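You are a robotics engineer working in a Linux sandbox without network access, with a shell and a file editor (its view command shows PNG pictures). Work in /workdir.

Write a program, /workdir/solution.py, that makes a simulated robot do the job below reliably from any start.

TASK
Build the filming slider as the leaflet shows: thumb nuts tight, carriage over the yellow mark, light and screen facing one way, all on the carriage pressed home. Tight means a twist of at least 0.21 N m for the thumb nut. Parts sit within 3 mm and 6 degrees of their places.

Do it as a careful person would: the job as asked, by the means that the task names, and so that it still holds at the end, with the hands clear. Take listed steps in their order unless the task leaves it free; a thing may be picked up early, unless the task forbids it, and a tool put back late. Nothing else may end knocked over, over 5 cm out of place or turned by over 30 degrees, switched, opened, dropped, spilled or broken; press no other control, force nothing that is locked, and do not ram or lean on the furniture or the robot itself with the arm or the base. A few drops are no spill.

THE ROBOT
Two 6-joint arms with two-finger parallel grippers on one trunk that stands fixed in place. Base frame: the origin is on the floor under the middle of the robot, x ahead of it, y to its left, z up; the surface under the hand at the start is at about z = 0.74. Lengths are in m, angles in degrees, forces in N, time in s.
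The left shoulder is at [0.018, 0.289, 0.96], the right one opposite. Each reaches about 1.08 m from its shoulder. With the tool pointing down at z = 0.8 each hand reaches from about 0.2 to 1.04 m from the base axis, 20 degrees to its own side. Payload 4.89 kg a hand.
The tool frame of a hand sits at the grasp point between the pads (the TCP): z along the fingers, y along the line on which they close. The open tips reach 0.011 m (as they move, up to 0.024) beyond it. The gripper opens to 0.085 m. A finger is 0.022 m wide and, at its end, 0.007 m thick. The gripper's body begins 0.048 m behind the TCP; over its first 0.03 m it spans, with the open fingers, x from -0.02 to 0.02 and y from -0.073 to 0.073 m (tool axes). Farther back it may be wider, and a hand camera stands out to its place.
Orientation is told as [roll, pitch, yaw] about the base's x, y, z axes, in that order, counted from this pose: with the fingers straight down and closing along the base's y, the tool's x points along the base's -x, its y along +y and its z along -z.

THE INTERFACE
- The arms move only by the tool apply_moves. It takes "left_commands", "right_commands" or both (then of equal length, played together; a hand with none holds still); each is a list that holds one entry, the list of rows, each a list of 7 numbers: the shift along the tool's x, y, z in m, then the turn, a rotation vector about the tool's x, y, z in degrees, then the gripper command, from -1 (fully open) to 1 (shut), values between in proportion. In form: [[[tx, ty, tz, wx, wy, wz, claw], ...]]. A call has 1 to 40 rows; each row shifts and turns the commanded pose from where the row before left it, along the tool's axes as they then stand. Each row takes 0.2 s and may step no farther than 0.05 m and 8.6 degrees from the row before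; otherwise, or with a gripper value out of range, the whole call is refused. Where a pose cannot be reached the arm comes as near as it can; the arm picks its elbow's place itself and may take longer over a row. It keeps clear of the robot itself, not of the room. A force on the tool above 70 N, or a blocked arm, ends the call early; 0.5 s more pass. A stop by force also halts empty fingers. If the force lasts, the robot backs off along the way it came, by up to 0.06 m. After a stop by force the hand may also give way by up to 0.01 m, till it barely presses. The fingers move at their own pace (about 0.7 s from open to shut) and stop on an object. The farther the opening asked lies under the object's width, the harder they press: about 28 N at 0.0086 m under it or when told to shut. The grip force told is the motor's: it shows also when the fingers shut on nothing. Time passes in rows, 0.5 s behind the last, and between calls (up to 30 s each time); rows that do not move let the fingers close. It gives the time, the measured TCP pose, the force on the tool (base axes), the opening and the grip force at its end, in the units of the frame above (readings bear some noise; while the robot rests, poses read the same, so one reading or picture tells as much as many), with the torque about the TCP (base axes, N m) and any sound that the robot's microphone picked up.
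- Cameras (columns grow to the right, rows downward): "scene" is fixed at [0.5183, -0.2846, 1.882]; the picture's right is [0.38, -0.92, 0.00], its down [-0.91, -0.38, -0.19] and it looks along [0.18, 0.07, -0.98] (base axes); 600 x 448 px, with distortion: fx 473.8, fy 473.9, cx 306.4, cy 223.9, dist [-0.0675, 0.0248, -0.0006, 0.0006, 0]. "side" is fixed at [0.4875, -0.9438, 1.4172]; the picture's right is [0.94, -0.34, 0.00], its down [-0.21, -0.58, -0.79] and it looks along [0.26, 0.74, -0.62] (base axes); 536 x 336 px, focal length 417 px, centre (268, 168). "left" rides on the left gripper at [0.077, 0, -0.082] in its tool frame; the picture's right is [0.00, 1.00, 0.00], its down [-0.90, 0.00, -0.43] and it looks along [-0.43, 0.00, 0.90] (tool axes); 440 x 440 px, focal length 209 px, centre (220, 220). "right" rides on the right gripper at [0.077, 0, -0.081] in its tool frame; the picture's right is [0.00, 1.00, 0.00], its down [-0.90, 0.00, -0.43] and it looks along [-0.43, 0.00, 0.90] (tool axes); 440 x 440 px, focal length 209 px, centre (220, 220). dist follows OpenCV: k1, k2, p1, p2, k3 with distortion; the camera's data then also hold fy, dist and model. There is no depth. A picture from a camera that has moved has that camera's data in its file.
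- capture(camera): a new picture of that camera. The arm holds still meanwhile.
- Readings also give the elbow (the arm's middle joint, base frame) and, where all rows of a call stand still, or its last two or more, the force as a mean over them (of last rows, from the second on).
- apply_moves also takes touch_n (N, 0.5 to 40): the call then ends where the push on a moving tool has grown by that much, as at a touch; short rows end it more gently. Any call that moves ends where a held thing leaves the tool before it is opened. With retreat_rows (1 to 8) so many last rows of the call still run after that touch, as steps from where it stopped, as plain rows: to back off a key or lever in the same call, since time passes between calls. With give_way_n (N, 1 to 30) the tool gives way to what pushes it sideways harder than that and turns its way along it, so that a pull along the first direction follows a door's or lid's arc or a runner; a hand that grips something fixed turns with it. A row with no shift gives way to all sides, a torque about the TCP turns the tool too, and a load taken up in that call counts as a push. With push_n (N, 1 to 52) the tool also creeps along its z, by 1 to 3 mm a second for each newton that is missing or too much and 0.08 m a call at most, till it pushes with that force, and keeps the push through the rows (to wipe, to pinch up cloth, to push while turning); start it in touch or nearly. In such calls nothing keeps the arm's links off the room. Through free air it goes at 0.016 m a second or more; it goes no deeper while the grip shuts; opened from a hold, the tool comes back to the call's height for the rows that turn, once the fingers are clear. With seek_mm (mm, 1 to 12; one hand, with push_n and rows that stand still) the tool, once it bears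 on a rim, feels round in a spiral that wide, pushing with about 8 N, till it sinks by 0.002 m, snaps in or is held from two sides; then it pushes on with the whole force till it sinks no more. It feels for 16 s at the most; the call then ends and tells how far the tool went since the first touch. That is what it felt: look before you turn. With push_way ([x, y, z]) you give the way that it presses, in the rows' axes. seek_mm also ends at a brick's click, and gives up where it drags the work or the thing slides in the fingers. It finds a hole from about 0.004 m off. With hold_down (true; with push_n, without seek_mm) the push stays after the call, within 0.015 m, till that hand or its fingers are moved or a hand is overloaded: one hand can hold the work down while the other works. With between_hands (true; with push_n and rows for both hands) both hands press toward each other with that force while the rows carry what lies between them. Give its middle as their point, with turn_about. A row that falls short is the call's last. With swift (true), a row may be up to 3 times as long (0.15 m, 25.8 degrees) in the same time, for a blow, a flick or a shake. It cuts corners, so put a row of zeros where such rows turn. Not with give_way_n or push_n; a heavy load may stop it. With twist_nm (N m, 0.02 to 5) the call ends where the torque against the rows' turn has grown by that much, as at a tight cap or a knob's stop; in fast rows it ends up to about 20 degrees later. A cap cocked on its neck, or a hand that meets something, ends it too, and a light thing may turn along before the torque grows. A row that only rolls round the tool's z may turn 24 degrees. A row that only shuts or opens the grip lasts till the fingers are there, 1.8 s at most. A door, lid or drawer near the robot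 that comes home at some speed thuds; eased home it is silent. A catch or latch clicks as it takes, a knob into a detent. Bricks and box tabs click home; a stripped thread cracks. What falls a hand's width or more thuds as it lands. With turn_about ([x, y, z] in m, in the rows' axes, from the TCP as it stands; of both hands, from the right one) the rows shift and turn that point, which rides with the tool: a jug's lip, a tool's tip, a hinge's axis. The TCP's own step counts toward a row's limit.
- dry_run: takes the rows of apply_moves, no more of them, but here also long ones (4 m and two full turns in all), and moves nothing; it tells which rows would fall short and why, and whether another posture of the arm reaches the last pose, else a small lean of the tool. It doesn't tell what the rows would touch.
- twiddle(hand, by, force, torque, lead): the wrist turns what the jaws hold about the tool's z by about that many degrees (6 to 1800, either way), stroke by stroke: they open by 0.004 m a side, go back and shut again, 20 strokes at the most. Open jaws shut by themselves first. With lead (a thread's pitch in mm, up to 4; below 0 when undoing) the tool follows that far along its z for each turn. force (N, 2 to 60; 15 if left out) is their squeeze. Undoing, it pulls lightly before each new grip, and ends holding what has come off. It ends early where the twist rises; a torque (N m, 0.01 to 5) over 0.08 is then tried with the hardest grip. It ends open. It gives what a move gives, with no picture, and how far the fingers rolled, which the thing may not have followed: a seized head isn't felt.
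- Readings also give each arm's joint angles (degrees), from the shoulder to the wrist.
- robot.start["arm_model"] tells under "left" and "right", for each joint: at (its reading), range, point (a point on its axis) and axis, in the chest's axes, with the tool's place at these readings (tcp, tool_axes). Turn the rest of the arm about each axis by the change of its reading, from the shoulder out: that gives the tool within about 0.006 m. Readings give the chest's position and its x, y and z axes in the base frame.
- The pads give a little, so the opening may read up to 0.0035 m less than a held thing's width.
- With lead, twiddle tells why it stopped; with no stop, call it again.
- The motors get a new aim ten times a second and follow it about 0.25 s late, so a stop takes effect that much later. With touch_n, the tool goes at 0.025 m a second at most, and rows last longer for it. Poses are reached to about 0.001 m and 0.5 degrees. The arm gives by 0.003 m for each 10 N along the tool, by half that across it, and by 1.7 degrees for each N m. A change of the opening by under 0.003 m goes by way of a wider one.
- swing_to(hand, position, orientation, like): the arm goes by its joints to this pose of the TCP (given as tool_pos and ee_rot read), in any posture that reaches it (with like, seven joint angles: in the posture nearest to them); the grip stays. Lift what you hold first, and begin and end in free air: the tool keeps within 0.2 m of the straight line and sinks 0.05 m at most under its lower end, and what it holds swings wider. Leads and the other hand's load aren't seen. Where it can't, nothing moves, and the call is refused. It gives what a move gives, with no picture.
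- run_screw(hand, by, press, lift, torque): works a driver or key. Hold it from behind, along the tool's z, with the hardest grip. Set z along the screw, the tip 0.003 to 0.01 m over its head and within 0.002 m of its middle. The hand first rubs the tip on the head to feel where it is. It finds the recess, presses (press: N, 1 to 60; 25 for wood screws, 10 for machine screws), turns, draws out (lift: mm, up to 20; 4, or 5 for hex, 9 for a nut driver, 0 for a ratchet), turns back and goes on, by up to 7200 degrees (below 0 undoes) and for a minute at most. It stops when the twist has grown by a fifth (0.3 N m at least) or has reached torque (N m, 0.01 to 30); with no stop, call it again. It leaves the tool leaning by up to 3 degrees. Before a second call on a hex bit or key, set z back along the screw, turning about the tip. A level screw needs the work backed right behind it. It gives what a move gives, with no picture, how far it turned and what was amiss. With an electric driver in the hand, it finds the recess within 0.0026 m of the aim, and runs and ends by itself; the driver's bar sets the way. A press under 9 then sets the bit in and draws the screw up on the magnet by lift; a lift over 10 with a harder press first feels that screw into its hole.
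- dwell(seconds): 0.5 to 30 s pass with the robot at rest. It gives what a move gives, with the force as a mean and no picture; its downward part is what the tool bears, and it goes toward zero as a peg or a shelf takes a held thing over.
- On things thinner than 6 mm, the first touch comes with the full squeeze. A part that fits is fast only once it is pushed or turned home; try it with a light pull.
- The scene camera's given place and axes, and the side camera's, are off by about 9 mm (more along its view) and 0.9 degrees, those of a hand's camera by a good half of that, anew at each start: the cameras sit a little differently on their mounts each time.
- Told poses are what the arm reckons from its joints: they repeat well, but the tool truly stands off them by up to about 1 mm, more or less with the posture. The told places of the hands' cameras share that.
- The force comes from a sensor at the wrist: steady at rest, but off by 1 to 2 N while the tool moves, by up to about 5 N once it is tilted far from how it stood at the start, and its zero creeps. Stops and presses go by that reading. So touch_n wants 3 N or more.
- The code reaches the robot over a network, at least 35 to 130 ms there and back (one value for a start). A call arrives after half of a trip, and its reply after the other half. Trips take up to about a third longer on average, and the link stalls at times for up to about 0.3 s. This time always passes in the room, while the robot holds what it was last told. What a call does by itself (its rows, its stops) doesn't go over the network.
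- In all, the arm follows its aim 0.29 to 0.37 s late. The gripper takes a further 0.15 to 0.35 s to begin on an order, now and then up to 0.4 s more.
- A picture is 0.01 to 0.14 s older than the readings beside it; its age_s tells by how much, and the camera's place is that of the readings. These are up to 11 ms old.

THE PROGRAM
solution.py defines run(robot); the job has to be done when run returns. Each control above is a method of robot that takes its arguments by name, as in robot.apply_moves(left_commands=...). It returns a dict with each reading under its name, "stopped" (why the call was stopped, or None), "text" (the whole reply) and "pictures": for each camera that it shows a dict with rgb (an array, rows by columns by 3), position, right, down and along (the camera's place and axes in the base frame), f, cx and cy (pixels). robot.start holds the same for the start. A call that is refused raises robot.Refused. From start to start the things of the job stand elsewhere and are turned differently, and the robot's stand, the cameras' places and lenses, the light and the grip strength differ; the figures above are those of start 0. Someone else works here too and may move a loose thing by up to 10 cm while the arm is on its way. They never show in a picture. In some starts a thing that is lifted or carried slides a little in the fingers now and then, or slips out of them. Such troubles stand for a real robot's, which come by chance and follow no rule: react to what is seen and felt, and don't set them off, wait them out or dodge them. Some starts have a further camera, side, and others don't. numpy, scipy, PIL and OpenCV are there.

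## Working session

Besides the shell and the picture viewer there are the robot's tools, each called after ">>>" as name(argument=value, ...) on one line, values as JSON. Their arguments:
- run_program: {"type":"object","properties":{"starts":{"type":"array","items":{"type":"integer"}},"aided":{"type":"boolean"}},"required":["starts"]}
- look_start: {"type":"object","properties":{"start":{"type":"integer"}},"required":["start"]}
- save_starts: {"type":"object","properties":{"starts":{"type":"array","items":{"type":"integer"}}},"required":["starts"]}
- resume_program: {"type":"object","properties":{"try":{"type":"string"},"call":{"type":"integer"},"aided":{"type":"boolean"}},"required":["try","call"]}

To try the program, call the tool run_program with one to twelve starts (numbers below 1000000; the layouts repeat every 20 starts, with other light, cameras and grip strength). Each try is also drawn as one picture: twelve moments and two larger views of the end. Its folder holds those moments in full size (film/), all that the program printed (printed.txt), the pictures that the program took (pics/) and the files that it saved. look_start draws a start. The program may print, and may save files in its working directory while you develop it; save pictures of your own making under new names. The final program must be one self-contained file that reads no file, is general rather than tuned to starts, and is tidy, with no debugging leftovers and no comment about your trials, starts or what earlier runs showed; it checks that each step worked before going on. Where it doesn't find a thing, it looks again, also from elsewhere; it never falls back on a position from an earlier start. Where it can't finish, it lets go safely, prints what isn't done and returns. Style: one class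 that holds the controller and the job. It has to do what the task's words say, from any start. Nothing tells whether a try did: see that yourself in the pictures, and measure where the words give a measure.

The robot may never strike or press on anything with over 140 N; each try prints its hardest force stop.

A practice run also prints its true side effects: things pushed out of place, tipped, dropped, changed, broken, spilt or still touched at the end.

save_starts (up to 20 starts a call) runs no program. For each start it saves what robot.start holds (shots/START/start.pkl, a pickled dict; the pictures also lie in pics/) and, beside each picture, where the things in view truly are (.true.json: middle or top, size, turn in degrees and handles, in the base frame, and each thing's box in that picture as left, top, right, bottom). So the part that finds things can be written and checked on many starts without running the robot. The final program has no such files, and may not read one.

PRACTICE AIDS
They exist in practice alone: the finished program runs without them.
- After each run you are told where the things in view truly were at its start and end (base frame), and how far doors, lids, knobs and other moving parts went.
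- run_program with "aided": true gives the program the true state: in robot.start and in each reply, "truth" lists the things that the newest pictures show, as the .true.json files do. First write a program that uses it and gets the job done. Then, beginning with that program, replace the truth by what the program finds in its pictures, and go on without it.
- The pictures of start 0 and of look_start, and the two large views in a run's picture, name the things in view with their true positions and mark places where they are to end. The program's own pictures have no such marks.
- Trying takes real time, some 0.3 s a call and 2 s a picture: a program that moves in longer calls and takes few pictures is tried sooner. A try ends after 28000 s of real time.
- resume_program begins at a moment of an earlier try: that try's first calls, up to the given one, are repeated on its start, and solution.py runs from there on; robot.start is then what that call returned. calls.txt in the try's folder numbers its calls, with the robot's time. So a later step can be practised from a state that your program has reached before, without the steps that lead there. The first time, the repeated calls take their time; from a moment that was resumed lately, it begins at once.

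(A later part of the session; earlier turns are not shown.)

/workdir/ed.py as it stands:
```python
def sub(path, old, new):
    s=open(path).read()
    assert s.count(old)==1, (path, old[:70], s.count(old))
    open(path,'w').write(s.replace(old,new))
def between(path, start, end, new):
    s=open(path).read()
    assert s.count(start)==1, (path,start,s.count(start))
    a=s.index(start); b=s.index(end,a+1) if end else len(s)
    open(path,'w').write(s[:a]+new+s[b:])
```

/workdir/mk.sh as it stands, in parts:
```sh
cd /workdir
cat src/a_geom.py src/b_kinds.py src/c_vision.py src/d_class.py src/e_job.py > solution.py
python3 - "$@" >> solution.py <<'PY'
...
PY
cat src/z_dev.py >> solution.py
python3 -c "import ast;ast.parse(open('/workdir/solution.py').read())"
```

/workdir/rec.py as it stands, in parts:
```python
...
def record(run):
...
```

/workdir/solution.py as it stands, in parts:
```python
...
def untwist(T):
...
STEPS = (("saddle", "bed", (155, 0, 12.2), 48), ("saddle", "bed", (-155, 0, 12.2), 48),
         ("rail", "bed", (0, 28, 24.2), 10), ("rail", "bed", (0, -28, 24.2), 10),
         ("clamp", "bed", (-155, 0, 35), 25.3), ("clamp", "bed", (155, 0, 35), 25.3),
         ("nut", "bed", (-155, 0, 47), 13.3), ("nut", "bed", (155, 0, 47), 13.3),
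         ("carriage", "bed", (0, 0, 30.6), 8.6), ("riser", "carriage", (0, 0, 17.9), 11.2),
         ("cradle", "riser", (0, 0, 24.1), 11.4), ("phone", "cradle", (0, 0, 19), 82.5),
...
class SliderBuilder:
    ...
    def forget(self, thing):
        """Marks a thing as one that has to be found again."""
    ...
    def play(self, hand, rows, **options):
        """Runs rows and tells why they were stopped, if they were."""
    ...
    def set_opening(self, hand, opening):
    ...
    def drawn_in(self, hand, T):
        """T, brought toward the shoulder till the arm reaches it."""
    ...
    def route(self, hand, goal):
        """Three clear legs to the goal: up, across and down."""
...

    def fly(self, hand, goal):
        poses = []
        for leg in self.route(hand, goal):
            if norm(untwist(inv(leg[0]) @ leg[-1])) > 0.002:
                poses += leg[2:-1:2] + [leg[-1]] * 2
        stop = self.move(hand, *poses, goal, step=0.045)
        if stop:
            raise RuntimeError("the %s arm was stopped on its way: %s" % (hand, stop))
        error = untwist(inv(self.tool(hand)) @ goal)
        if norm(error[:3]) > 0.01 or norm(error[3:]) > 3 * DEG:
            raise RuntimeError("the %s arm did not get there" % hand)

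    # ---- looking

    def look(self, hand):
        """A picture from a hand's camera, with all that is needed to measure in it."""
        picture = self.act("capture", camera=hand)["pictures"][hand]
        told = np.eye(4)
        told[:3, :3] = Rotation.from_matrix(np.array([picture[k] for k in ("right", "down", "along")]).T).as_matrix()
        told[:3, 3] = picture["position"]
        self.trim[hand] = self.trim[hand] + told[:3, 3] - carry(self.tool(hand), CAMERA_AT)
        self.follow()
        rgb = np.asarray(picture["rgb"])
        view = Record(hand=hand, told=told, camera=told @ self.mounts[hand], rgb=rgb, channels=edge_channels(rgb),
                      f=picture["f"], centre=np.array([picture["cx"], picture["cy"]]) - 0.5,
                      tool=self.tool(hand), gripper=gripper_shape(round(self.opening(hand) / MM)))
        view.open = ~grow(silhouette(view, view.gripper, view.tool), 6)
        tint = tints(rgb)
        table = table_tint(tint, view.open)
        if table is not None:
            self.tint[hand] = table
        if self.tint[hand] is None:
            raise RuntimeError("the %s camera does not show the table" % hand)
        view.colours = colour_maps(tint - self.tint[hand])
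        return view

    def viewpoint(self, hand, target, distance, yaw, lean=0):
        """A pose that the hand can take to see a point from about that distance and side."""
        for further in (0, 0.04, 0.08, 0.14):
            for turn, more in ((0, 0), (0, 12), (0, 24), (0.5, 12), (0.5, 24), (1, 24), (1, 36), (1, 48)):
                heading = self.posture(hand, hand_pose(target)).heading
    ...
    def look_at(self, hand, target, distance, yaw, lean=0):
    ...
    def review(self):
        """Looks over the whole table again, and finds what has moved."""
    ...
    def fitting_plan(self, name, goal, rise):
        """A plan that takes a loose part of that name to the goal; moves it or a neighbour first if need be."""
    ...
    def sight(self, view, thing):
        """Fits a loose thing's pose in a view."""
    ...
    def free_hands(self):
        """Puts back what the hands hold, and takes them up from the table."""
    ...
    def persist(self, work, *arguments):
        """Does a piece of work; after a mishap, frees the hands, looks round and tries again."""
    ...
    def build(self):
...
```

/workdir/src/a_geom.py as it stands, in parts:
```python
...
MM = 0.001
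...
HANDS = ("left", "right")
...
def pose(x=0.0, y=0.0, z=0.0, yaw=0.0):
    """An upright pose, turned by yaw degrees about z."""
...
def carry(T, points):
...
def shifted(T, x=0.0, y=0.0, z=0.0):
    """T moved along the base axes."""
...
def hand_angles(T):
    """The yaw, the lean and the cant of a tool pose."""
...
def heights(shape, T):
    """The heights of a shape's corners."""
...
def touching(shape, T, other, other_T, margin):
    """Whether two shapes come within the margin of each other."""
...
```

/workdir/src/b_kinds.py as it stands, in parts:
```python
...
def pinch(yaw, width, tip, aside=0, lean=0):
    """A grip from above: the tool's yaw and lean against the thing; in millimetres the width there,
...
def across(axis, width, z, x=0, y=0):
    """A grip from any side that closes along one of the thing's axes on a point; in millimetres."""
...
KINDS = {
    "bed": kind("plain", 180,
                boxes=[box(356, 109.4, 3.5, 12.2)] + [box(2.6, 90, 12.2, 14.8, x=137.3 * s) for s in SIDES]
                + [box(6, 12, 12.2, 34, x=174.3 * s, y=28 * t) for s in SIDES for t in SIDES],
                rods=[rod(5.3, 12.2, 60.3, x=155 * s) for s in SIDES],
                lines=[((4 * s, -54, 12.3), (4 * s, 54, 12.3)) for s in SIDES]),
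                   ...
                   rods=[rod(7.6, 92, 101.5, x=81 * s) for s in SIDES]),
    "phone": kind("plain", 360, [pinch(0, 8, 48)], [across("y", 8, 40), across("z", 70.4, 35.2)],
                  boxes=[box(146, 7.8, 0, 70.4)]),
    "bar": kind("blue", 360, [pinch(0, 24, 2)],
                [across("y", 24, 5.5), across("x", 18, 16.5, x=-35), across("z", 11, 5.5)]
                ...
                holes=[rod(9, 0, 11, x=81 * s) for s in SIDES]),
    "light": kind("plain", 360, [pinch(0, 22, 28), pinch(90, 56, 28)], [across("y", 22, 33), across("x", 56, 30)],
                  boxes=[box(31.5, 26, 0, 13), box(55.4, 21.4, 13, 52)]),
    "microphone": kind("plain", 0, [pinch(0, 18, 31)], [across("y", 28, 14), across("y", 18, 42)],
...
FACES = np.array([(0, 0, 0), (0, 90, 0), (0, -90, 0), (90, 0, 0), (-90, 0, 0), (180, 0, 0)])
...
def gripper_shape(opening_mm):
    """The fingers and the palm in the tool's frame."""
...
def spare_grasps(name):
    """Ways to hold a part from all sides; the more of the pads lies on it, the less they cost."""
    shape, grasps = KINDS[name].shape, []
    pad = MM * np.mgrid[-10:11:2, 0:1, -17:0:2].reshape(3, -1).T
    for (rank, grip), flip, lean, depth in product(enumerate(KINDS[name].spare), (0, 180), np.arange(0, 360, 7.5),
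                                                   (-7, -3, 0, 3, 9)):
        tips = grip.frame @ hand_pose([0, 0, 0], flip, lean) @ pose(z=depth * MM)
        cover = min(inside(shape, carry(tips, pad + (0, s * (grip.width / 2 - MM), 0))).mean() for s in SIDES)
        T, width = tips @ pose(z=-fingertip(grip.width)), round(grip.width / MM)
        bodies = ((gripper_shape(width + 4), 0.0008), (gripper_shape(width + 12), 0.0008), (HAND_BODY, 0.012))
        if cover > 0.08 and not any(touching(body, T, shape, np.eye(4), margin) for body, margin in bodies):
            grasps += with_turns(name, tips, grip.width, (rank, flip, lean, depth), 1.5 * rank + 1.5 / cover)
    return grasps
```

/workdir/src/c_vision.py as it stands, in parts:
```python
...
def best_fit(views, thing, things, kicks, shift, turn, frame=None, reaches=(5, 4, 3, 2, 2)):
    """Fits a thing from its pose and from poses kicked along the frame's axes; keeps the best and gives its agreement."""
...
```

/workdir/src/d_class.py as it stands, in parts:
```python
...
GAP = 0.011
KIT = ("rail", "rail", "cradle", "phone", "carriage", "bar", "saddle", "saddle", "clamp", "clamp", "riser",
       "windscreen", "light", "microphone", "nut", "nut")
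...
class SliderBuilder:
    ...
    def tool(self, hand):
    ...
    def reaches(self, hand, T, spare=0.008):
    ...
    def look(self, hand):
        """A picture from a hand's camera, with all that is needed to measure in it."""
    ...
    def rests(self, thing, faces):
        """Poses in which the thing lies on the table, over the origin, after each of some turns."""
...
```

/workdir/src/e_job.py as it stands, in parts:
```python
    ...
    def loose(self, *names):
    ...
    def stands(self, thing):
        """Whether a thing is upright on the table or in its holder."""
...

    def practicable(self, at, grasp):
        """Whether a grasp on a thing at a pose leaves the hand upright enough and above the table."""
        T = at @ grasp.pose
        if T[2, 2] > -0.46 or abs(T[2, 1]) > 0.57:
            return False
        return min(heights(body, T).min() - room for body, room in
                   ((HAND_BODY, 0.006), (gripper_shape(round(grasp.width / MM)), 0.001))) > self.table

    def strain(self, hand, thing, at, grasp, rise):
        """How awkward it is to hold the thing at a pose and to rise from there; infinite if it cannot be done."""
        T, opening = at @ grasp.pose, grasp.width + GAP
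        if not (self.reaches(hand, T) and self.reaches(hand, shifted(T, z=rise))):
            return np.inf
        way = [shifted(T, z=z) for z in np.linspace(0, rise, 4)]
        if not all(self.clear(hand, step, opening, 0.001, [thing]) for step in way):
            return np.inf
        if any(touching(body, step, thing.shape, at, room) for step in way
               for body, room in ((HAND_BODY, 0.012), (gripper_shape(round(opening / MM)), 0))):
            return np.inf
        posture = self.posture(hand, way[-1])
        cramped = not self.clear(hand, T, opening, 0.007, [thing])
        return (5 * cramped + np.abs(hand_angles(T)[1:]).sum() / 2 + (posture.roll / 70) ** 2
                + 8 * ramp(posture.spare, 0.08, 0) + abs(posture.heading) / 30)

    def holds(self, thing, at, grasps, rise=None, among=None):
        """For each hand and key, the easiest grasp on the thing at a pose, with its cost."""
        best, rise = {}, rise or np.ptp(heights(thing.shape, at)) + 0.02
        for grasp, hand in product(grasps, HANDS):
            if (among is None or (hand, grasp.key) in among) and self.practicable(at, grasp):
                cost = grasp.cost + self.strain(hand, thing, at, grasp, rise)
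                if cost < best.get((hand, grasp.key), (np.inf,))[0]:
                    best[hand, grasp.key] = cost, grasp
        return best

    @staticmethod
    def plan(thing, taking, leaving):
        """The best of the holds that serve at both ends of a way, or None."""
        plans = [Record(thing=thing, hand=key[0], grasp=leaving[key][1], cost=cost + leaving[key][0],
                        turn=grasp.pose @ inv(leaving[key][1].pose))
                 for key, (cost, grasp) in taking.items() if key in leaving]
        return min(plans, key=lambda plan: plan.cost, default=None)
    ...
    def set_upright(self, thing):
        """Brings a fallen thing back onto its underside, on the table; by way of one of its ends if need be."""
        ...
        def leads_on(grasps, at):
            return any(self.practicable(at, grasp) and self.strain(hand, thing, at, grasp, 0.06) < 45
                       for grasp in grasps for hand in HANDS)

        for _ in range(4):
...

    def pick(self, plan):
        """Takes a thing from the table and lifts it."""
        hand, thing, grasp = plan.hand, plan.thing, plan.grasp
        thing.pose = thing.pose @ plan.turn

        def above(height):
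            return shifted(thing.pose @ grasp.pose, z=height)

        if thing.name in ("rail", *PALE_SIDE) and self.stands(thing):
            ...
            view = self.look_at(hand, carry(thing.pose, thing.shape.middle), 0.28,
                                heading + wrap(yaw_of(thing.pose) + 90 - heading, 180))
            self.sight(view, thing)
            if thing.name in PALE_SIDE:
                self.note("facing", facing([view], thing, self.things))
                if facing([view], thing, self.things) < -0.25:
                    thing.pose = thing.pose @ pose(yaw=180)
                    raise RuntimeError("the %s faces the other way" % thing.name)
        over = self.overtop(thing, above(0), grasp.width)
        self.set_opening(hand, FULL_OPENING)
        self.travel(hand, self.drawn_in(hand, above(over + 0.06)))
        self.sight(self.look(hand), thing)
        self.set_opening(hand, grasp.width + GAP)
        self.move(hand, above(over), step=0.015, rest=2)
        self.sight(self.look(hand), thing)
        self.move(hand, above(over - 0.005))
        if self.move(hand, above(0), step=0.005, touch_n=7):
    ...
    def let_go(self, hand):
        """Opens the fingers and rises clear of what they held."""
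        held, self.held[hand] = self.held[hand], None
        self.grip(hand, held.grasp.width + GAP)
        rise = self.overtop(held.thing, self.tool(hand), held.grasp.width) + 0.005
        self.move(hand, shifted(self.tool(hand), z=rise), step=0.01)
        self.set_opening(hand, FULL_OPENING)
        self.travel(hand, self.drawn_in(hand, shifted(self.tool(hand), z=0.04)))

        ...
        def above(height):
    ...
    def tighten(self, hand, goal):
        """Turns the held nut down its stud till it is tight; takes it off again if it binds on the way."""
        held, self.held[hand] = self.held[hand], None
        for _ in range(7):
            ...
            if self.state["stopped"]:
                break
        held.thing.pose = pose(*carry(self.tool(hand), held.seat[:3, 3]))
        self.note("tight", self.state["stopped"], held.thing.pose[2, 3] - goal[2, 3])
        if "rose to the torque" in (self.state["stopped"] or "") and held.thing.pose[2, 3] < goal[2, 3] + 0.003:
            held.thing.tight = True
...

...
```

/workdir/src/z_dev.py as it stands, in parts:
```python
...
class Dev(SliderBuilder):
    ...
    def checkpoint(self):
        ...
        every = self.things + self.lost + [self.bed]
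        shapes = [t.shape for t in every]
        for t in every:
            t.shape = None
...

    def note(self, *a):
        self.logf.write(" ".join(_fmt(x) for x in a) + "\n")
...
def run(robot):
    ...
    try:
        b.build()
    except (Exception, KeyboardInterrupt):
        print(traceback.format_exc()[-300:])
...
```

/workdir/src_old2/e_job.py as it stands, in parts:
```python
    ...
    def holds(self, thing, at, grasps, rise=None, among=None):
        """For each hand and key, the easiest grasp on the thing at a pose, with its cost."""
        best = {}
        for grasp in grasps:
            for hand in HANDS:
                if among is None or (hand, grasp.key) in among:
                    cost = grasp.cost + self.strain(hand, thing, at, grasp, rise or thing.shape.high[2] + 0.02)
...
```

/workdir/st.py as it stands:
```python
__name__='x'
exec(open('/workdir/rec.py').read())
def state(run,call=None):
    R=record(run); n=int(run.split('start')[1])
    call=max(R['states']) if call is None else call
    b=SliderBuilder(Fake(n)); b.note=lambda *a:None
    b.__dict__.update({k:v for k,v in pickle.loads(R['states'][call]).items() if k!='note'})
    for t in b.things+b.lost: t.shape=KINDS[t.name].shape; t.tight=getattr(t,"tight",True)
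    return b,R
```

```bash
cd /workdir && python3 - <<'E'
exec(open('/workdir/ed.py').read())
sub('src/e_job.py','''        held.thing.pose = pose(*carry(self.tool(hand), held.seat[:3, 3]))
''','''        held.thing.pose = shifted(goal, z=0.002)
        best_fit([self.look(hand)], held.thing, self.things, [(0, 0, z * MM, 0, 0, 0) for z in (-3, 3, 6)], (0.3, 0.3, 3), 0)
''')
E
cat > t26.py <<'E'
exec(open('st.py').read())
run,call=sys.argv[1],int(sys.argv[2])
rng=np.random.default_rng(int(sys.argv[3]))
for name in sys.argv[4:] or sorted(set(KIT)):
  for fi in range(6):
    if fi in (2,4) or (KINDS[name].period==0 and fi==3) or (name=='rail' and fi): continue
    b,R=state(run,call or min(record(run)['states']))
    if not b.loose(name): continue
    t=b.loose(name)[0]; out=[]; hold={}
    def pk(p): hold.update(p=p,a=hand_angles(p.thing.pose@p.turn@p.grasp.pose))
    def pd(hand,at):
        p=hold['p']; out.append('[%s %s->%s k%s c%.0f up%s]'%(hand[0],np.round(hold['a']),np.round(hand_angles(at@p.grasp.pose)),p.grasp.key[::3],p.grasp.cost,np.round(at[2,:3]).astype(int))); p.thing.pose=at
    b.pick=pk; b.put_down=pd
    rest=b.rests(t,FACES)[fi]
    for _ in range(200):
        at=pose(*(t.pose[:2,3]+rng.normal(0,.05,2)),0,rng.uniform(0,360))@rest
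        if not any(touching(t.shape,at,o.shape,o.pose,0.003) for o in b.things if o is not t): break
    t.pose=at; t0=time.time()
    try: b.set_upright(t)
    except RuntimeError as e: out.append('FAIL')
    print(name,np.round(rest[2,:3]).astype(int),at[:2,3],'%.0fs'%(time.time()-t0),' '.join(out),flush=True)
E
timeout 550 python3 t26.py 017_start6 0 1 bar carriage clamp cradle light > v/a.txt & timeout 550 python3 t26.py 017_start6 0 1 microphone nut phone rail riser saddle windscreen > v/b.txt; wait; cat v/a.txt v/b.txt | sed 's/  */ /g'
```

```text
bar [0 0 1] [ 0.78 -0.02] 5s [r [52. 0. 0.]->[90. 0. 0.] k(0, 3) c3 up[0 0 1]]
bar [-1 0 0] [ 0.71 -0.02] 0s [r [-28. 52. 0.]->[-90. -38. 0.] k(3, -3) c10 up[0 0 1]]
bar [0 1 0] [ 0.78 -0.07] 1s [l [14. 38. 0.]->[ 90. -52. 0.] k(2, -3) c5 up[1 0 0]] [l [-0. 38. 0.]->[ 90. -52. 0.] k(0, -7) c6 up[0 0 1]]
bar [ 0 0 -1] [ 0.73 -0.06] 9s [r [-71. -52. 0.]->[45. 38. 0.] k(0, 3) c3 up[-1 0 0]] [r [45. 0. 0.]->[45. 0. 0.] k(3, 9) c8 up[-1 0 0]] [r [45. 0. 0.]->[45. 0. 0.] k(3, 9) c8 up[-1 0 0]] [r [45. 0. 0.]->[45. 0. 0.] k(3, 9) c8 up[-1 0 0]] FAIL
carriage [0 0 1] [0.73 0.24] 4s [l [-35. 0. 0.]->[-0. 0. 0.] k(0, 3) c3 up[0 0 1]]
carriage [-1 0 0] [0.66 0.23] 1s [l [-90. -52. 0.]->[-0. 38. 0.] k(0, -3) c6 up[0 0 1]]
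carriage [0 1 0] [0.69 0.31] 0s [l [-97. -52. -0.]->[-45. 38. 0.] k(1, -3) c11 up[0 0 1]]
carriage [ 0 0 -1] [0.68 0.24] 1s [l [-11. -45. -0.]->[-0. 45. 0.] k(2, -7) c18 up[-1 0 0]] [l [ -0. -45. 0.]->[-0. 45. 0.] k(0, -7) c9 up[0 0 1]]
clamp [0 0 1] [ 0.51 -0.3 ] 6s [r [37. 0. 0.]->[-0. 0. 0.] k(0, 0) c4 up[0 0 1]]
clamp [-1 0 0] [ 0.46 -0.3 ] 4s [r [ 32. -30. -0.]->[-0. 60. -0.] k(1, 3) c3 up[0 1 0]] [r [-90. -52. -0.]->[-0. 38. 0.] k(0, -3) c5 up[0 0 1]]
clamp [0 1 0] [ 0.5 -0.3] 1s [r [ 1. 52. 0.]->[ -0. -38. 0.] k(0, -3) c5 up[0 0 1]]
clamp [ 0 0 -1] [ 0.47 -0.27] 2s [r [-24. 37. 0.]->[ 90. -52. 0.] k(0, -3) c5 up[0 1 0]] [r [-90. -52. -0.]->[-0. 38. 0.] k(0, -3) c5 up[0 0 1]]
cradle [0 0 1] [ 0.68 -0.45] 9s [r [19. 0. 0.]->[-45. 0. 0.] k(1, -7) c3 up[0 0 1]]
cradle [-1 0 0] [ 0.61 -0.33] 1s [r [-52. -45. -0.]->[-90. 45. 0.] k(2, 9) c5 up[0 0 1]]
cradle [0 1 0] [ 0.71 -0.46] 1s [r [ 80. -52. -0.]->[-0. 38. 0.] k(1, 3) c3 up[0 0 1]]
cradle [ 0 0 -1] [ 0.65 -0.41] 3s [r [ 52. -38. 0.]->[-0. 52. 0.] k(0, 9) c2 up[-1 0 0]] [r [ -0. -30. -0.]->[45. 60. 0.] k(2, 9) c5 up[0 0 1]]
light [0 0 1] [0.72 0.08] 6s [l [101. 0. 0.]->[-0. 0. 0.] k(0, 0) c2 up[0 0 1]]
light [-1 0 0] [0.73 0.17] 1s [r [-70. -52. 0.]->[-0. 38. 0.] k(0, 3) c2 up[0 0 1]]
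light [0 1 0] [0.76 0.07] 0s [l [-58. 30. 0.]->[ 90. -60. 0.] k(1, 0) c4 up[0 0 1]]
light [ 0 0 -1] [0.8 0.14] 2s FAIL
microphone [0 0 1] [0.6 0.43] 47s [l [12. 0. -0.]->[20. 0. 0.] k(0, 3) c4 up[0 0 1]]
microphone [-1 0 0] [0.54 0.42] 7s [l [-28. 38. 0.]->[-20. -52. 0.] k(1, 0) c7 up[0 0 1]]
microphone [ 0 0 -1] [0.56 0.42] 15s [l [-42. -45. 0.]->[-0. 45. 0.] k(0, 3) c3 up[-1 0 0]] [l [ -0. -60. -0.]->[20. 30. 0.] k(0, 3) c4 up[0 0 1]]
nut [0 0 1] [ 0.56 -0.54] 14s [r [-26. 0. -0.]->[-20. 0. 0.] k(0, 0) c7 up[0 0 1]]
nut [-1 0 0] [ 0.51 -0.56] 2s [r [109. -52. 0.]->[-40. 38. 0.] k(0, 0) c7 up[0 0 1]]
nut [ 0 0 -1] [ 0.57 -0.54] 3s [r [-55. 38. 0.]->[-90. -52. 0.] k(0, 0) c7 up[-1 0 0]] [r [ 90. -52. 0.]->[-40. 38. 0.] k(0, 0) c7 up[0 0 1]]
phone [0 0 1] [ 0.75 -0.24] 2s [r [-7. 0. 0.]->[45. 0. 0.] k(0, -7) c2 up[0 0 1]]
phone [-1 0 0] [ 0.78 -0.18] 1s [r [-136. -45. 0.]->[45. 45. 0.] k(0, 9) c2 up[0 0 1]]
phone [0 1 0] [ 0.85 -0.46] 1s FAIL
phone [ 0 0 -1] [ 0.81 -0.29] 7s [r [120. -38. 0.]->[-0. 52. 0.] k(0, -7) c2 up[-1 0 0]] [r [-0. 0. 0.]->[-0. 0. 0.] k(0, -7) c2 up[-1 0 0]] [r [-0. 0. 0.]->[-0. 0. 0.] k(0, -7) c2 up[-1 0 0]] [r [-0. 0. 0.]->[-0. 0. 0.] k(0, -7) c2 up[-1 0 0]] FAIL
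rail [0 0 1] [ 0.54 -0.06] 3s [r [84. 0. 0.]->[-90. 0. 0.] k(0, 0) c7 up[0 0 1]]
riser [0 0 1] [0.46 0.41] 8s [l [-10. 0. 0.]->[-0. 0. 0.] k(0, 3) c2 up[0 0 1]]
riser [-1 0 0] [0.46 0.31] 1s [l [-27. 45. 0.]->[ -0. -45. 0.] k(0, 3) c2 up[0 0 1]]
riser [0 1 0] [0.51 0.35] 1s [l [125. -60. -0.]->[-90. 30. 0.] k(1, -3) c4 up[0 0 1]]
riser [ 0 0 -1] [0.54 0.35] 2s [l [-113. -38. -0.]->[-0. 52. 0.] k(0, 3) c2 up[-1 0 0]] [l [ -0. -45. 0.]->[-0. 45. 0.] k(0, -3) c2 up[0 0 1]]
saddle [0 0 1] [0.42 0.11] 8s [l [-75. 0. 0.]->[-0. 0. 0.] k(0, 3) c2 up[0 0 1]]
saddle [-1 0 0] [0.49 0.21] 3s [l [ 55. -30. -0.]->[-0. 60. -0.] k(1, 3) c3 up[0 1 0]] [l [90. 45. 0.]->[-90. -45. 0.] k(0, -7) c4 up[0 0 1]]
saddle [0 1 0] [0.47 0.2 ] 1s [l [-11. 45. 0.]->[-90. -45. 0.] k(0, -7) c4 up[0 0 1]]
saddle [ 0 0 -1] [0.47 0.18] 4s [l [38. 38. -0.]->[ 90. -52. 0.] k(0, -3) c3 up[0 1 0]] [r [90. 45. 0.]->[-90. -45. 0.] k(0, -7) c4 up[0 0 1]]
windscreen [0 0 1] [0.73 0.33] 26s [l [6. 0. 0.]->[-0. 0. 0.] k(0, 0) c3 up[0 0 1]]
windscreen [-1 0 0] [0.7 0.4] 5s [l [ 32. -45. 0.]->[20. 45. 0.] k(0, 3) c3 up[0 0 1]]
windscreen [ 0 0 -1] [0.83 0.37] 8s [l [ 86. -52. -0.]->[-0. 38. 0.] k(0, 3) c3 up[-1 0 0]] [l [ 0. -37. 0.]->[-40. 52. 0.] k(0, -3) c6 up[0 0 1]]
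```

```bash
cd /workdir && python3 - <<'E'
exec(open('/workdir/ed.py').read())
J='src/e_job.py'
sub(J,'''    def strain(self, hand, thing, at, grasp, rise):''','''    def strain(self, hand, thing, at, grasp, rise=None):''')
sub(J,'''        T, opening = at @ grasp.pose, grasp.width + GAP
        if not (self.reaches(hand, T) and self.reaches(hand, shifted(T, z=rise))):
''','''        if not self.practicable(at, grasp):
            return np.inf
        T, opening = at @ grasp.pose, grasp.width + GAP
        rise = rise or max(self.overtop(thing.shape, at, T, grasp.width), 0.035) + 0.005
        if not (self.reaches(hand, T) and self.reaches(hand, shifted(T, z=rise))):
''')
sub(J,'''        best, rise = {}, rise or np.ptp(heights(thing.shape, at)) + 0.02
''','''        best = {}
''')
sub(J,'''            if (among is None or (hand, grasp.key) in among) and self.practicable(at, grasp):''','''            if among is None or (hand, grasp.key) in among:''')
sub(J,'''            return any(self.practicable(at, grasp) and self.strain(hand, thing, at, grasp, 0.06) < 45
                       for grasp in grasps for hand in HANDS)
''','''            return any(self.strain(hand, thing, at, grasp) < 36 for grasp, hand in product(grasps, HANDS))
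''')
between(J,'''    @staticmethod
    def overtop(''','''    def pick(''','')
sub(J,'''    def practicable(''','''    @staticmethod
    def overtop(shape, at, T, opening):
        """How far the tool has to rise from T for its fingers to be above a shape at a pose."""
        return heights(shape, at).max() - heights(gripper_shape(round(opening / MM)), T).min() + 0.01

    def practicable(''')
sub(J,"self.overtop(thing, above(0), grasp.width)","self.overtop(thing.shape, thing.pose, above(0), grasp.width)")
sub(J,"self.overtop(held.thing, self.tool(hand), held.grasp.width)","self.overtop(held.thing.shape, held.thing.pose, self.tool(hand), held.grasp.width)")
E
(for s in 2 3 4; do timeout 250 python3 t26.py 017_start6 0 $s phone bar; done) > v/a.txt & (for s in 2 3 4; do timeout 250 python3 t26.py 017_start1 0 $s phone light; done) > v/b.txt; wait; cat v/a.txt v/b.txt | sed 's/  */ /g' | grep -v "^[a-z]* \[0 0 1\]\|^[a-z]* \[-1 0 0\].*up\[0 0 1\]\]$"
```

```text
phone [0 1 0] [ 0.8 -0.35] 0s FAIL
phone [ 0 0 -1] [ 0.67 -0.3 ] 1s [r [-140. 38. 0.]->[ 45. -52. 0.] k(0, 0) c2 up[1 0 0]] [r [45. 45. 0.]->[ 45. -45. 0.] k(0, -3) c2 up[0 0 1]]
bar [0 1 0] [ 0.82 -0.07] 26s [r [72. 38. 0.]->[135. -52. 0.] k(2, -3) c5 up[1 0 0]] [l [-135. -52. -0.]->[-90. 38. 0.] k(0, -3) c6 up[0 0 1]]
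bar [ 0 0 -1] [0.79 0.04] 1s [l [-39. 30. -0.]->[-135. -60. 0.] k(0, 9) c2 up[-1 0 0]] [l [-135. 38. 0.]->[-135. -52. 0.] k(0, -7) c6 up[0 0 1]]
phone [0 1 0] [ 0.93 -0.33] 1s FAIL
phone [ 0 0 -1] [ 0.84 -0.28] 1s [r [-67. -30. 0.]->[45. 60. 0.] k(0, 9) c2 up[-1 0 0]] [r [ 45. -38. 0.]->[45. 52. 0.] k(0, 0) c2 up[0 0 1]]
bar [0 1 0] [ 0.78 -0.06] 48s [l [-73. 38. 0.]->[ 90. -52. 0.] k(2, -3) c5 up[1 0 0]] [l [-0. 38. 0.]->[ 90. -52. 0.] k(0, -7) c6 up[0 0 1]]
bar [ 0 0 -1] [ 0.74 -0.11] 3s [r [ 93. -45. 0.]->[90. 45. 0.] k(0, 3) c3 up[-1 0 0]] [r [-90. 60. 0.]->[-90. -30. 0.] k(0, -3) c7 up[0 0 1]]
phone [0 1 0] [ 0.74 -0.17] 1s FAIL
phone [ 0 0 -1] [ 0.85 -0.32] 1s [r [ 97. -45. 0.]->[45. 45. 0.] k(0, -3) c2 up[-1 0 0]] [r [ 45. -38. 0.]->[45. 52. 0.] k(0, 0) c2 up[0 0 1]]
bar [0 1 0] [ 0.81 -0.1 ] 1s [l [-127. -30. -0.]->[-90. 60. -0.] k(2, -3) c5 up[1 0 0]] [l [-0. 60. 0.]->[ 45. -30. 0.] k(0, -3) c7 up[0 0 1]]
bar [ 0 0 -1] [ 0.78 -0.06] 2s [r [-41. 38. -0.]->[-90. -52. 0.] k(0, 3) c3 up[-1 0 0]] [r [-90. 38. 0.]->[-90. -52. 0.] k(0, -7) c6 up[0 0 1]]
phone [0 1 0] [ 0.86 -0.37] 0s FAIL
phone [ 0 0 -1] [ 0.78 -0.34] 1s [r [-94. 30. -0.]->[-90. -60. 0.] k(0, -3) c2 up[-1 0 0]] [r [ 90. -52. 0.]->[90. 38. 0.] k(0, 3) c2 up[0 0 1]]
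light [0 1 0] [0.47 0.28] 1s [l [-50. -45. -0.]->[-45. 45. 0.] k(1, 0) c3 up[0 0 1]]
light [ 0 0 -1] [0.64 0.3 ] 2s FAIL
phone [0 1 0] [ 0.92 -0.42] 1s FAIL
phone [ 0 0 -1] [ 0.85 -0.44] 2s [r [-19. -0. -0.]->[116. -0. -0.] k(0, -7) c2 up[ 0 0 -1]] [r [-64. -30. 0.]->[90. 60. 0.] k(0, 0) c2 up[-1 0 0]] [r [-90. 30. 0.]->[-90. -60. 0.] k(0, -7) c2 up[0 0 1]]
light [0 1 0] [0.56 0.23] 1s [l [-115. -45. -0.]->[-0. 45. 0.] k(1, 0) c3 up[0 0 1]]
light [ 0 0 -1] [0.71 0.24] 2s FAIL
phone [0 1 0] [ 0.94 -0.33] 1s FAIL
phone [ 0 0 -1] [ 0.69 -0.34] 1s [r [-61. 30. -0.]->[-90. -60. 0.] k(0, -7) c2 up[-1 0 0]] [r [ 90. -52. 0.]->[90. 38. 0.] k(0, 3) c2 up[0 0 1]]
light [0 1 0] [0.53 0.22] 1s [l [ 47. -60. -0.]->[-45. 30. 0.] k(1, 3) c3 up[0 0 1]]
light [ 0 0 -1] [0.62 0.29] 3s FAIL
```

```bash
cd /workdir && python3 - <<'E'
exec(open('/workdir/ed.py').read())
sub('src/e_job.py','T[2, 2] > -0.46','T[2, 2] > -0.37')
sub('src/b_kinds.py','(-7, -3, 0, 3, 9)','(-7, -3.5, -1.5, 3, 9)')
sub('src/b_kinds.py','''[pinch(0, 22, 28), pinch(90, 56, 28)], [across("y", 22, 33), across("x", 56, 30)],''','''[pinch(0, 22, 28), pinch(90, 56, 28)],
                  [across("y", 22, 33), across("x", 56, 30), across("y", 26, 7)],''')
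E
(for s in 2 3 4; do timeout 250 python3 t26.py 017_start6 0 $s phone; done) > v/a.txt & (for s in 2 3 4; do timeout 250 python3 t26.py 017_start1 0 $s phone light; done) > v/b.txt; wait; cat v/a.txt v/b.txt | sed 's/  */ /g' | grep "FAIL\|phone \[0 1 0\|light \[ 0 0 -1"
```

```text
phone [0 1 0] [ 0.8 -0.35] 0s FAIL
phone [0 1 0] [ 0.93 -0.33] 1s [r [ 6. 30. 0.]->[ 90. -60. 0.] k(1, -3.5) c14 up[1 0 0]] [r [-0. 52. 0.]->[ 45. -38. 0.] k(0, 3) c2 up[0 0 1]]
phone [0 1 0] [ 0.74 -0.17] 0s [r [41. 30. -0.]->[135. -60. 0.] k(1, -3.5) c14 up[-1 0 0]] [r [-135. 30. 0.]->[ 45. -60. 0.] k(0, -7) c2 up[0 0 1]]
phone [0 1 0] [ 0.86 -0.37] 0s FAIL
light [ 0 0 -1] [0.64 0.3 ] 2s [l [119. -38. 0.]->[-0. 52. 0.] k(2, 9) c5 up[-1 0 0]] [l [ -0. -45. 0.]->[-0. 45. 0.] k(0, 9) c2 up[0 0 1]]
phone [0 1 0] [ 0.92 -0.42] 1s [r [61. 30. 0.]->[ 90. -60. 0.] k(1, -3.5) c14 up[1 0 0]] [r [-0. 22. 0.]->[ 90. -68. 0.] k(0, -7) c2 up[0 0 1]]
light [ 0 0 -1] [0.71 0.24] 1s [l [-79. -45. 0.]->[-0. 45. 0.] k(2, 9) c5 up[-1 0 0]] [l [ -0. -38. 0.]->[-0. 52. 0.] k(0, -3.5) c2 up[0 0 1]]
phone [0 1 0] [ 0.94 -0.33] 2s [r [ 97. -30. 0.]->[-0. 60. 0.] k(1, -3.5) c14 up[-1 0 0]] [l [-90. 68. 0.]->[ 90. -23. 0.] k(0, -7) c2 up[0 0 1]]
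light [ 0 0 -1] [0.62 0.29] 2s [l [153. -38. 0.]->[-0. 52. 0.] k(2, 9) c5 up[-1 0 0]] [l [ -0. -52. 0.]->[-0. 38. 0.] k(0, 9) c2 up[0 0 1]]
```

```bash
cd /workdir && python3 - <<'E'
exec(open('/workdir/ed.py').read())
sub('src/b_kinds.py','''[pinch(0, 8, 48)], [across("y", 8, 40), across("z", 70.4, 35.2)],''','''[pinch(0, 8, 48)],
                  [across("y", 8, 35.2), across("z", 70.4, 35.2)] + [across("y", 8, z) for z in (12, 58)]
                  + [across("z", 70.4, 35.2, x=x) for x in (-30, 30, -58, 58)],''')
sub('src/z_dev.py','''    def note(self, *a):''','''    def fly(self, hand, goal):
        held = self.held[hand]
        if not (held and getattr(self, "armed", None) is not None):
            return super().fly(hand, goal)
        fraction, self.armed = self.armed, None
        poses = []
        for leg in self.route(hand, goal):
            if norm(untwist(inv(leg[0]) @ leg[-1])) > 0.002:
                poses += leg[2:-1:2] + [leg[-1]] * 2
        rows = self.rows(hand, poses + [goal], 0.045)[:40]
        k = max(int(fraction * len(rows)) - 2, 0)
        self.set_opening(hand, held.width + 0.02)
        rows = rows[:k] + [row[:6] + [self.claw[hand]] for row in rows[k:k + 5]]
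        self.play(hand, rows)
        self.note("DROPPED", held.thing.name, fraction, k, len(rows), held.thing.pose[:3, 3])
        self.held[hand] = None
        self.forget(held.thing)
        raise RuntimeError("dropped the " + held.thing.name)

    def put_on(self, hand, *a):
        name = self.held[hand].thing.name
        if DROP and name in DROP:
            self.armed = DROP.pop(name)
        return super().put_on(hand, *a)

    def drop_test(self):
        import random, traceback
        self.persist(self.survey)
        goals, T = {}, {"bed": self.bed.pose}
        for name, under, at, travel in STEPS:
            T[name] = T[under] @ pose(*MM * np.array(at))
            goals[name] = (T[name], travel * MM)
        names = random.sample(TEST[0], TEST[1])
        for name in names:
            self.note("TEST", name)
            try:
                goal, travel = goals[name]
                plan = self.fitting_plan(name, goal, travel + 0.02)
                self.pick(plan)
                self.armed = random.uniform(0.15, 1.0)
                self.travel(plan.hand, self.drawn_in(plan.hand, shifted(goal @ inv(self.held[plan.hand].seat), z=travel + 0.03)))
            except RuntimeError as e:
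                self.note("MISHAP", e)
            ok = False
            for attempt in range(3):
                try:
                    self.free_hands()
                    self.checkpoint()
                    self.review()
                    for thing in self.loose(*KIT):
                        if not self.stands(thing):
                            self.checkpoint()
                            self.set_upright(thing)
                            self.sight(self.look_at(HANDS[int(thing.pose[1, 3] < 0)], thing.pose[:3, 3], 0.22, 0), thing)
                    ok = True
                    break
                except (RuntimeError, self.robot.Refused) as e:
                    self.note("MISHAP", e)
            self.note("RESULT", name, ok, attempt)
            print(name, ok, attempt)
            if not ok:
                self.free_hands()
                self.lost = []
                for thing in self.loose(*KIT):
                    if not self.stands(thing):
                        thing.name = "junk"

    def note(self, *a):''')
sub('src/z_dev.py','''        b.build()
''','''        b.drop_test() if TEST else b.build()
''')
sub('src/z_dev.py','''        shapes = [t.shape for t in every]
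''','''        every = [t for t in every if t.name != "junk"]
        shapes = [t.shape for t in every]
''')
m=open('mk.sh').read()
m=m.replace("PY\ncat src/z_dev","print('DROP = %s'%os.environ.get('DROP','None'))\nprint('TEST = %s'%os.environ.get('TEST','None'))\nPY\ncat src/z_dev")
open('mk.sh','w').write(m)
E
TEST='(["saddle","rail","clamp","nut","carriage","riser","cradle","phone","bar","light","microphone","windscreen"],5)' sh mk.sh; python3 -m pyflakes solution.py 2>/dev/null | head
```

```text
(no output)
```

>>> run_program(starts=[1,6,4,5])

```text
start 1: the program ran to its end; ended at 997 s after 393 calls; force stops 0; side effects: none; picture: runs/021_start1/film.png
truly, at the start (base frame, m): slider bed middle [0.749, -0.029, 0.77], turned -86.0 degrees; rail saddle middle [0.685, 0.394, 0.75], turned -20.0 degrees; carbon rail middle [0.577, -0.023, 0.751], turned -85.0 degrees; rail clamp middle [0.593, -0.35, 0.746], turned -138.0 degrees; rail saddle middle [0.774, 0.209, 0.75], turned -98.0 degrees; carbon rail middle [0.617, -0.02, 0.751], turned -85.0 degrees; rail clamp middle [0.887, -0.211, 0.746], turned 170.0 degrees; slider carriage middle [0.793, 0.462, 0.755], turned 5.0 degrees; phone middle [0.821, -0.328, 0.779], turned -92.0 degrees; thumb nut middle [0.917, 0.275, 0.748], turned -128.0 degrees; thumb nut middle [0.59, -0.439, 0.748], turned 66.0 degrees; riser block middle [0.56, 0.366, 0.758], turned 113.0 degrees; phone cradle middle [0.74, -0.345, 0.791], turned -85.0 degrees; top bar middle [0.892, 0.04, 0.751], turned 82.0 degrees; mini light panel middle [0.588, 0.255, 0.766], turned 41.0 degrees; microphone middle [0.975, 0.272, 0.768], turned -58.0 degrees
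truly, at the end (base frame, m): 
clamp False 2
phone False 2
carriage True 0
windscreen True 0
nut True 0
built 0 calls 393 cpu 301 ['thud', 'thud', 'thud', 'thud', 'thud']

start 6: the program ran to its end; ended at 1160 s after 389 calls; force stops 0; side effects: none; picture: runs/021_start6/film.png
truly, at the start (base frame, m): slider bed middle [0.62, -0.058, 0.77], turned -91.0 degrees; rail saddle middle [0.522, 0.172, 0.75], turned 84.0 degrees; carbon rail middle [0.469, -0.071, 0.751], turned -95.0 degrees; rail clamp middle [0.496, -0.303, 0.746], turned 124.0 degrees; rail saddle middle [0.558, 0.267, 0.75], turned -5.0 degrees; carbon rail middle [0.509, -0.075, 0.751], turned -95.0 degrees; rail clamp middle [0.52, -0.414, 0.746], turned 157.0 degrees; slider carriage middle [0.701, 0.234, 0.755], turned -174.0 degrees; phone middle [0.763, -0.308, 0.779], turned -68.0 degrees; thumb nut middle [0.689, 0.332, 0.748], turned -147.0 degrees; thumb nut middle [0.541, -0.542, 0.748], turned 154.0 degrees; riser block middle [0.488, 0.325, 0.758], turned -117.0 degrees; phone cradle middle [0.668, -0.412, 0.791], turned -101.0 degrees; top bar middle [0.762, -0.056, 0.751], turned -115.0 degrees; mini light panel middle [0.765, 0.135, 0.766], turned -10.0 degrees; microphone middle [0.584, 0.388, 0.768], turned -7.0 degrees
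truly, at the end (base frame, m): slider bed middle [0.62, -0.058, 0.77], turned -91.0 degrees; rail saddle middle [0.52, 0.173, 0.75], turned 86.0 degrees; carbon rail middle [0.469, -0.071, 0.751], turned -95.0 degrees; rail clamp middle [0.496, -0.303, 0.746], turned 124.0 degrees; rail saddle middle [0.558, 0.267, 0.75], turned -5.0 degrees; carbon rail middle [0.509, -0.075, 0.751], turned -95.0 degrees; rail clamp middle [0.52, -0.414, 0.746], turned 157.0 degrees; slider carriage middle [0.701, 0.234, 0.755], turned -174.0 degrees; phone middle [0.802, -0.286, 0.755], turned -67.0 degrees; thumb nut middle [0.689, 0.332, 0.748], turned -147.0 degrees; thumb nut middle [0.589, -0.364, 0.748], turned -152.0 degrees; riser block middle [0.488, 0.325, 0.758], turned -117.0 degrees; phone cradle middle [0.668, -0.412, 0.791], turned -101.0 degrees; top bar middle [0.762, -0.056, 0.751], turned -115.0 degrees; mini light panel middle [0.667, 0.157, 0.761], turned 11.0 degrees; microphone middle [0.709, 0.026, 0.768], turned 49.0 degrees
microphone True 0
windscreen True 0
phone False 2
light False 2
nut True 0
built 0 calls 389 cpu 439 ['thud', 'thud', 'thud', 'thud', 'thud']

start 4: the program ran to its end; ended at 822 s after 328 calls; force stops 0; side effects: none; picture: runs/021_start4/film.png
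truly, at the start (base frame, m): slider bed middle [0.64, -0.015, 0.77], turned -89.0 degrees; rail saddle middle [0.491, 0.513, 0.75], turned -100.0 degrees; carbon rail middle [0.485, 0.015, 0.751], turned -82.0 degrees; rail clamp middle [0.483, -0.194, 0.746], turned -77.0 degrees; rail saddle middle [0.49, 0.238, 0.75], turned -65.0 degrees; carbon rail middle [0.525, 0.021, 0.751], turned -82.0 degrees; rail clamp middle [0.595, -0.396, 0.746], turned 93.0 degrees; slider carriage middle [0.604, 0.296, 0.755], turned -95.0 degrees; phone middle [0.764, -0.342, 0.779], turned -67.0 degrees; thumb nut middle [0.435, 0.404, 0.748], turned -139.0 degrees; thumb nut middle [0.598, -0.278, 0.748], turned 163.0 degrees; riser block middle [0.844, 0.242, 0.758], turned 99.0 degrees; phone cradle middle [0.607, -0.512, 0.791], turned -21.0 degrees; top bar middle [0.773, 0.041, 0.751], turned -87.0 degrees; mini light panel middle [0.712, 0.306, 0.766], turned -36.0 degrees; microphone middle [0.728, 0.233, 0.768], turned 141.0 degrees
truly, at the end (base frame, m): slider bed middle [0.64, -0.015, 0.77], turned -89.0 degrees; rail saddle middle [0.491, 0.513, 0.75], turned -100.0 degrees; carbon rail middle [0.484, 0.015, 0.751], turned -82.0 degrees; rail clamp middle [0.495, -0.23, 0.746], turned -53.0 degrees; rail saddle middle [0.49, 0.238, 0.75], turned -65.0 degrees; carbon rail middle [0.576, 0.014, 0.747], turned -89.0 degrees; rail clamp middle [0.595, -0.396, 0.746], turned 93.0 degrees; slider carriage middle [0.604, 0.296, 0.755], turned -95.0 degrees; phone middle [0.764, -0.342, 0.779], turned -67.0 degrees; thumb nut middle [0.435, 0.404, 0.748], turned -139.0 degrees; thumb nut middle [0.598, -0.278, 0.748], turned 173.0 degrees; riser block middle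 [0.844, 0.242, 0.758], turned 99.0 degrees; phone cradle middle [0.607, -0.512, 0.791], turned -21.0 degrees; top bar middle [0.773, 0.041, 0.751], turned -87.0 degrees; mini light panel middle [0.712, 0.306, 0.766], turned -36.0 degrees; microphone middle [0.705, 0.238, 0.768], turned 70.0 degrees
rail True 0
windscreen True 0
nut True 0
microphone True 0
clamp True 2
built 0 calls 328 cpu 290 ['thud']

start 5: the program ran to its end; ended at 1067 s after 412 calls; force stops 0; side effects: none; picture: runs/021_start5/film.png
truly, at the start (base frame, m): slider bed middle [0.662, -0.173, 0.77], turned -93.0 degrees; rail saddle middle [0.52, 0.366, 0.75], turned 69.0 degrees; carbon rail middle [0.518, -0.15, 0.751], turned -93.0 degrees; rail clamp middle [0.512, -0.38, 0.746], turned -105.0 degrees; rail saddle middle [0.526, 0.088, 0.75], turned -14.0 degrees; carbon rail middle [0.558, -0.152, 0.751], turned -93.0 degrees; rail clamp middle [0.836, -0.396, 0.746], turned -142.0 degrees; slider carriage middle [0.648, 0.143, 0.755], turned -14.0 degrees; phone middle [0.735, -0.469, 0.779], turned -92.0 degrees; thumb nut middle [0.764, 0.11, 0.748], turned 139.0 degrees; thumb nut middle [0.633, -0.613, 0.748], turned -118.0 degrees; riser block middle [0.49, 0.178, 0.758], turned -14.0 degrees; phone cradle middle [0.572, -0.541, 0.791], turned -94.0 degrees; top bar middle [0.77, -0.204, 0.751], turned -93.0 degrees; mini light panel middle [0.767, 0.017, 0.766], turned -127.0 degrees; microphone middle [0.673, 0.346, 0.768], turned -30.0 degrees
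truly, at the end (base frame, m): slider bed middle [0.662, -0.173, 0.77], turned -93.0 degrees; rail saddle middle [0.698, 0.228, 0.75], turned 90.0 degrees; carbon rail middle [0.518, -0.15, 0.751], turned -93.0 degrees; rail clamp middle [0.512, -0.38, 0.746], turned -105.0 degrees; rail saddle middle [0.526, 0.088, 0.75], turned -14.0 degrees; carbon rail middle [0.558, -0.152, 0.751], turned -93.0 degrees; rail clamp middle [0.836, -0.396, 0.746], turned -142.0 degrees; slider carriage middle [0.648, 0.143, 0.755], turned -14.0 degrees; phone middle [0.816, -0.253, 0.775], turned 90.0 degrees; thumb nut middle [0.764, 0.11, 0.748], turned 139.0 degrees; thumb nut middle [0.633, -0.613, 0.748], turned -118.0 degrees; riser block middle [0.49, 0.178, 0.758], turned -14.0 degrees; phone cradle middle [0.572, -0.541, 0.791], turned -94.0 degrees; top bar middle [0.755, -0.163, 0.751], turned 90.0 degrees; mini light panel middle [0.757, 0.048, 0.766], turned 0.0 degrees; microphone middle [0.622, 0.075, 0.768], turned -10.0 degrees
microphone True 1
phone True 0
saddle True 0
light True 0
bar True 0
built 0 calls 412 cpu 359 ['thud', 'thud', 'thud', 'thud']
```

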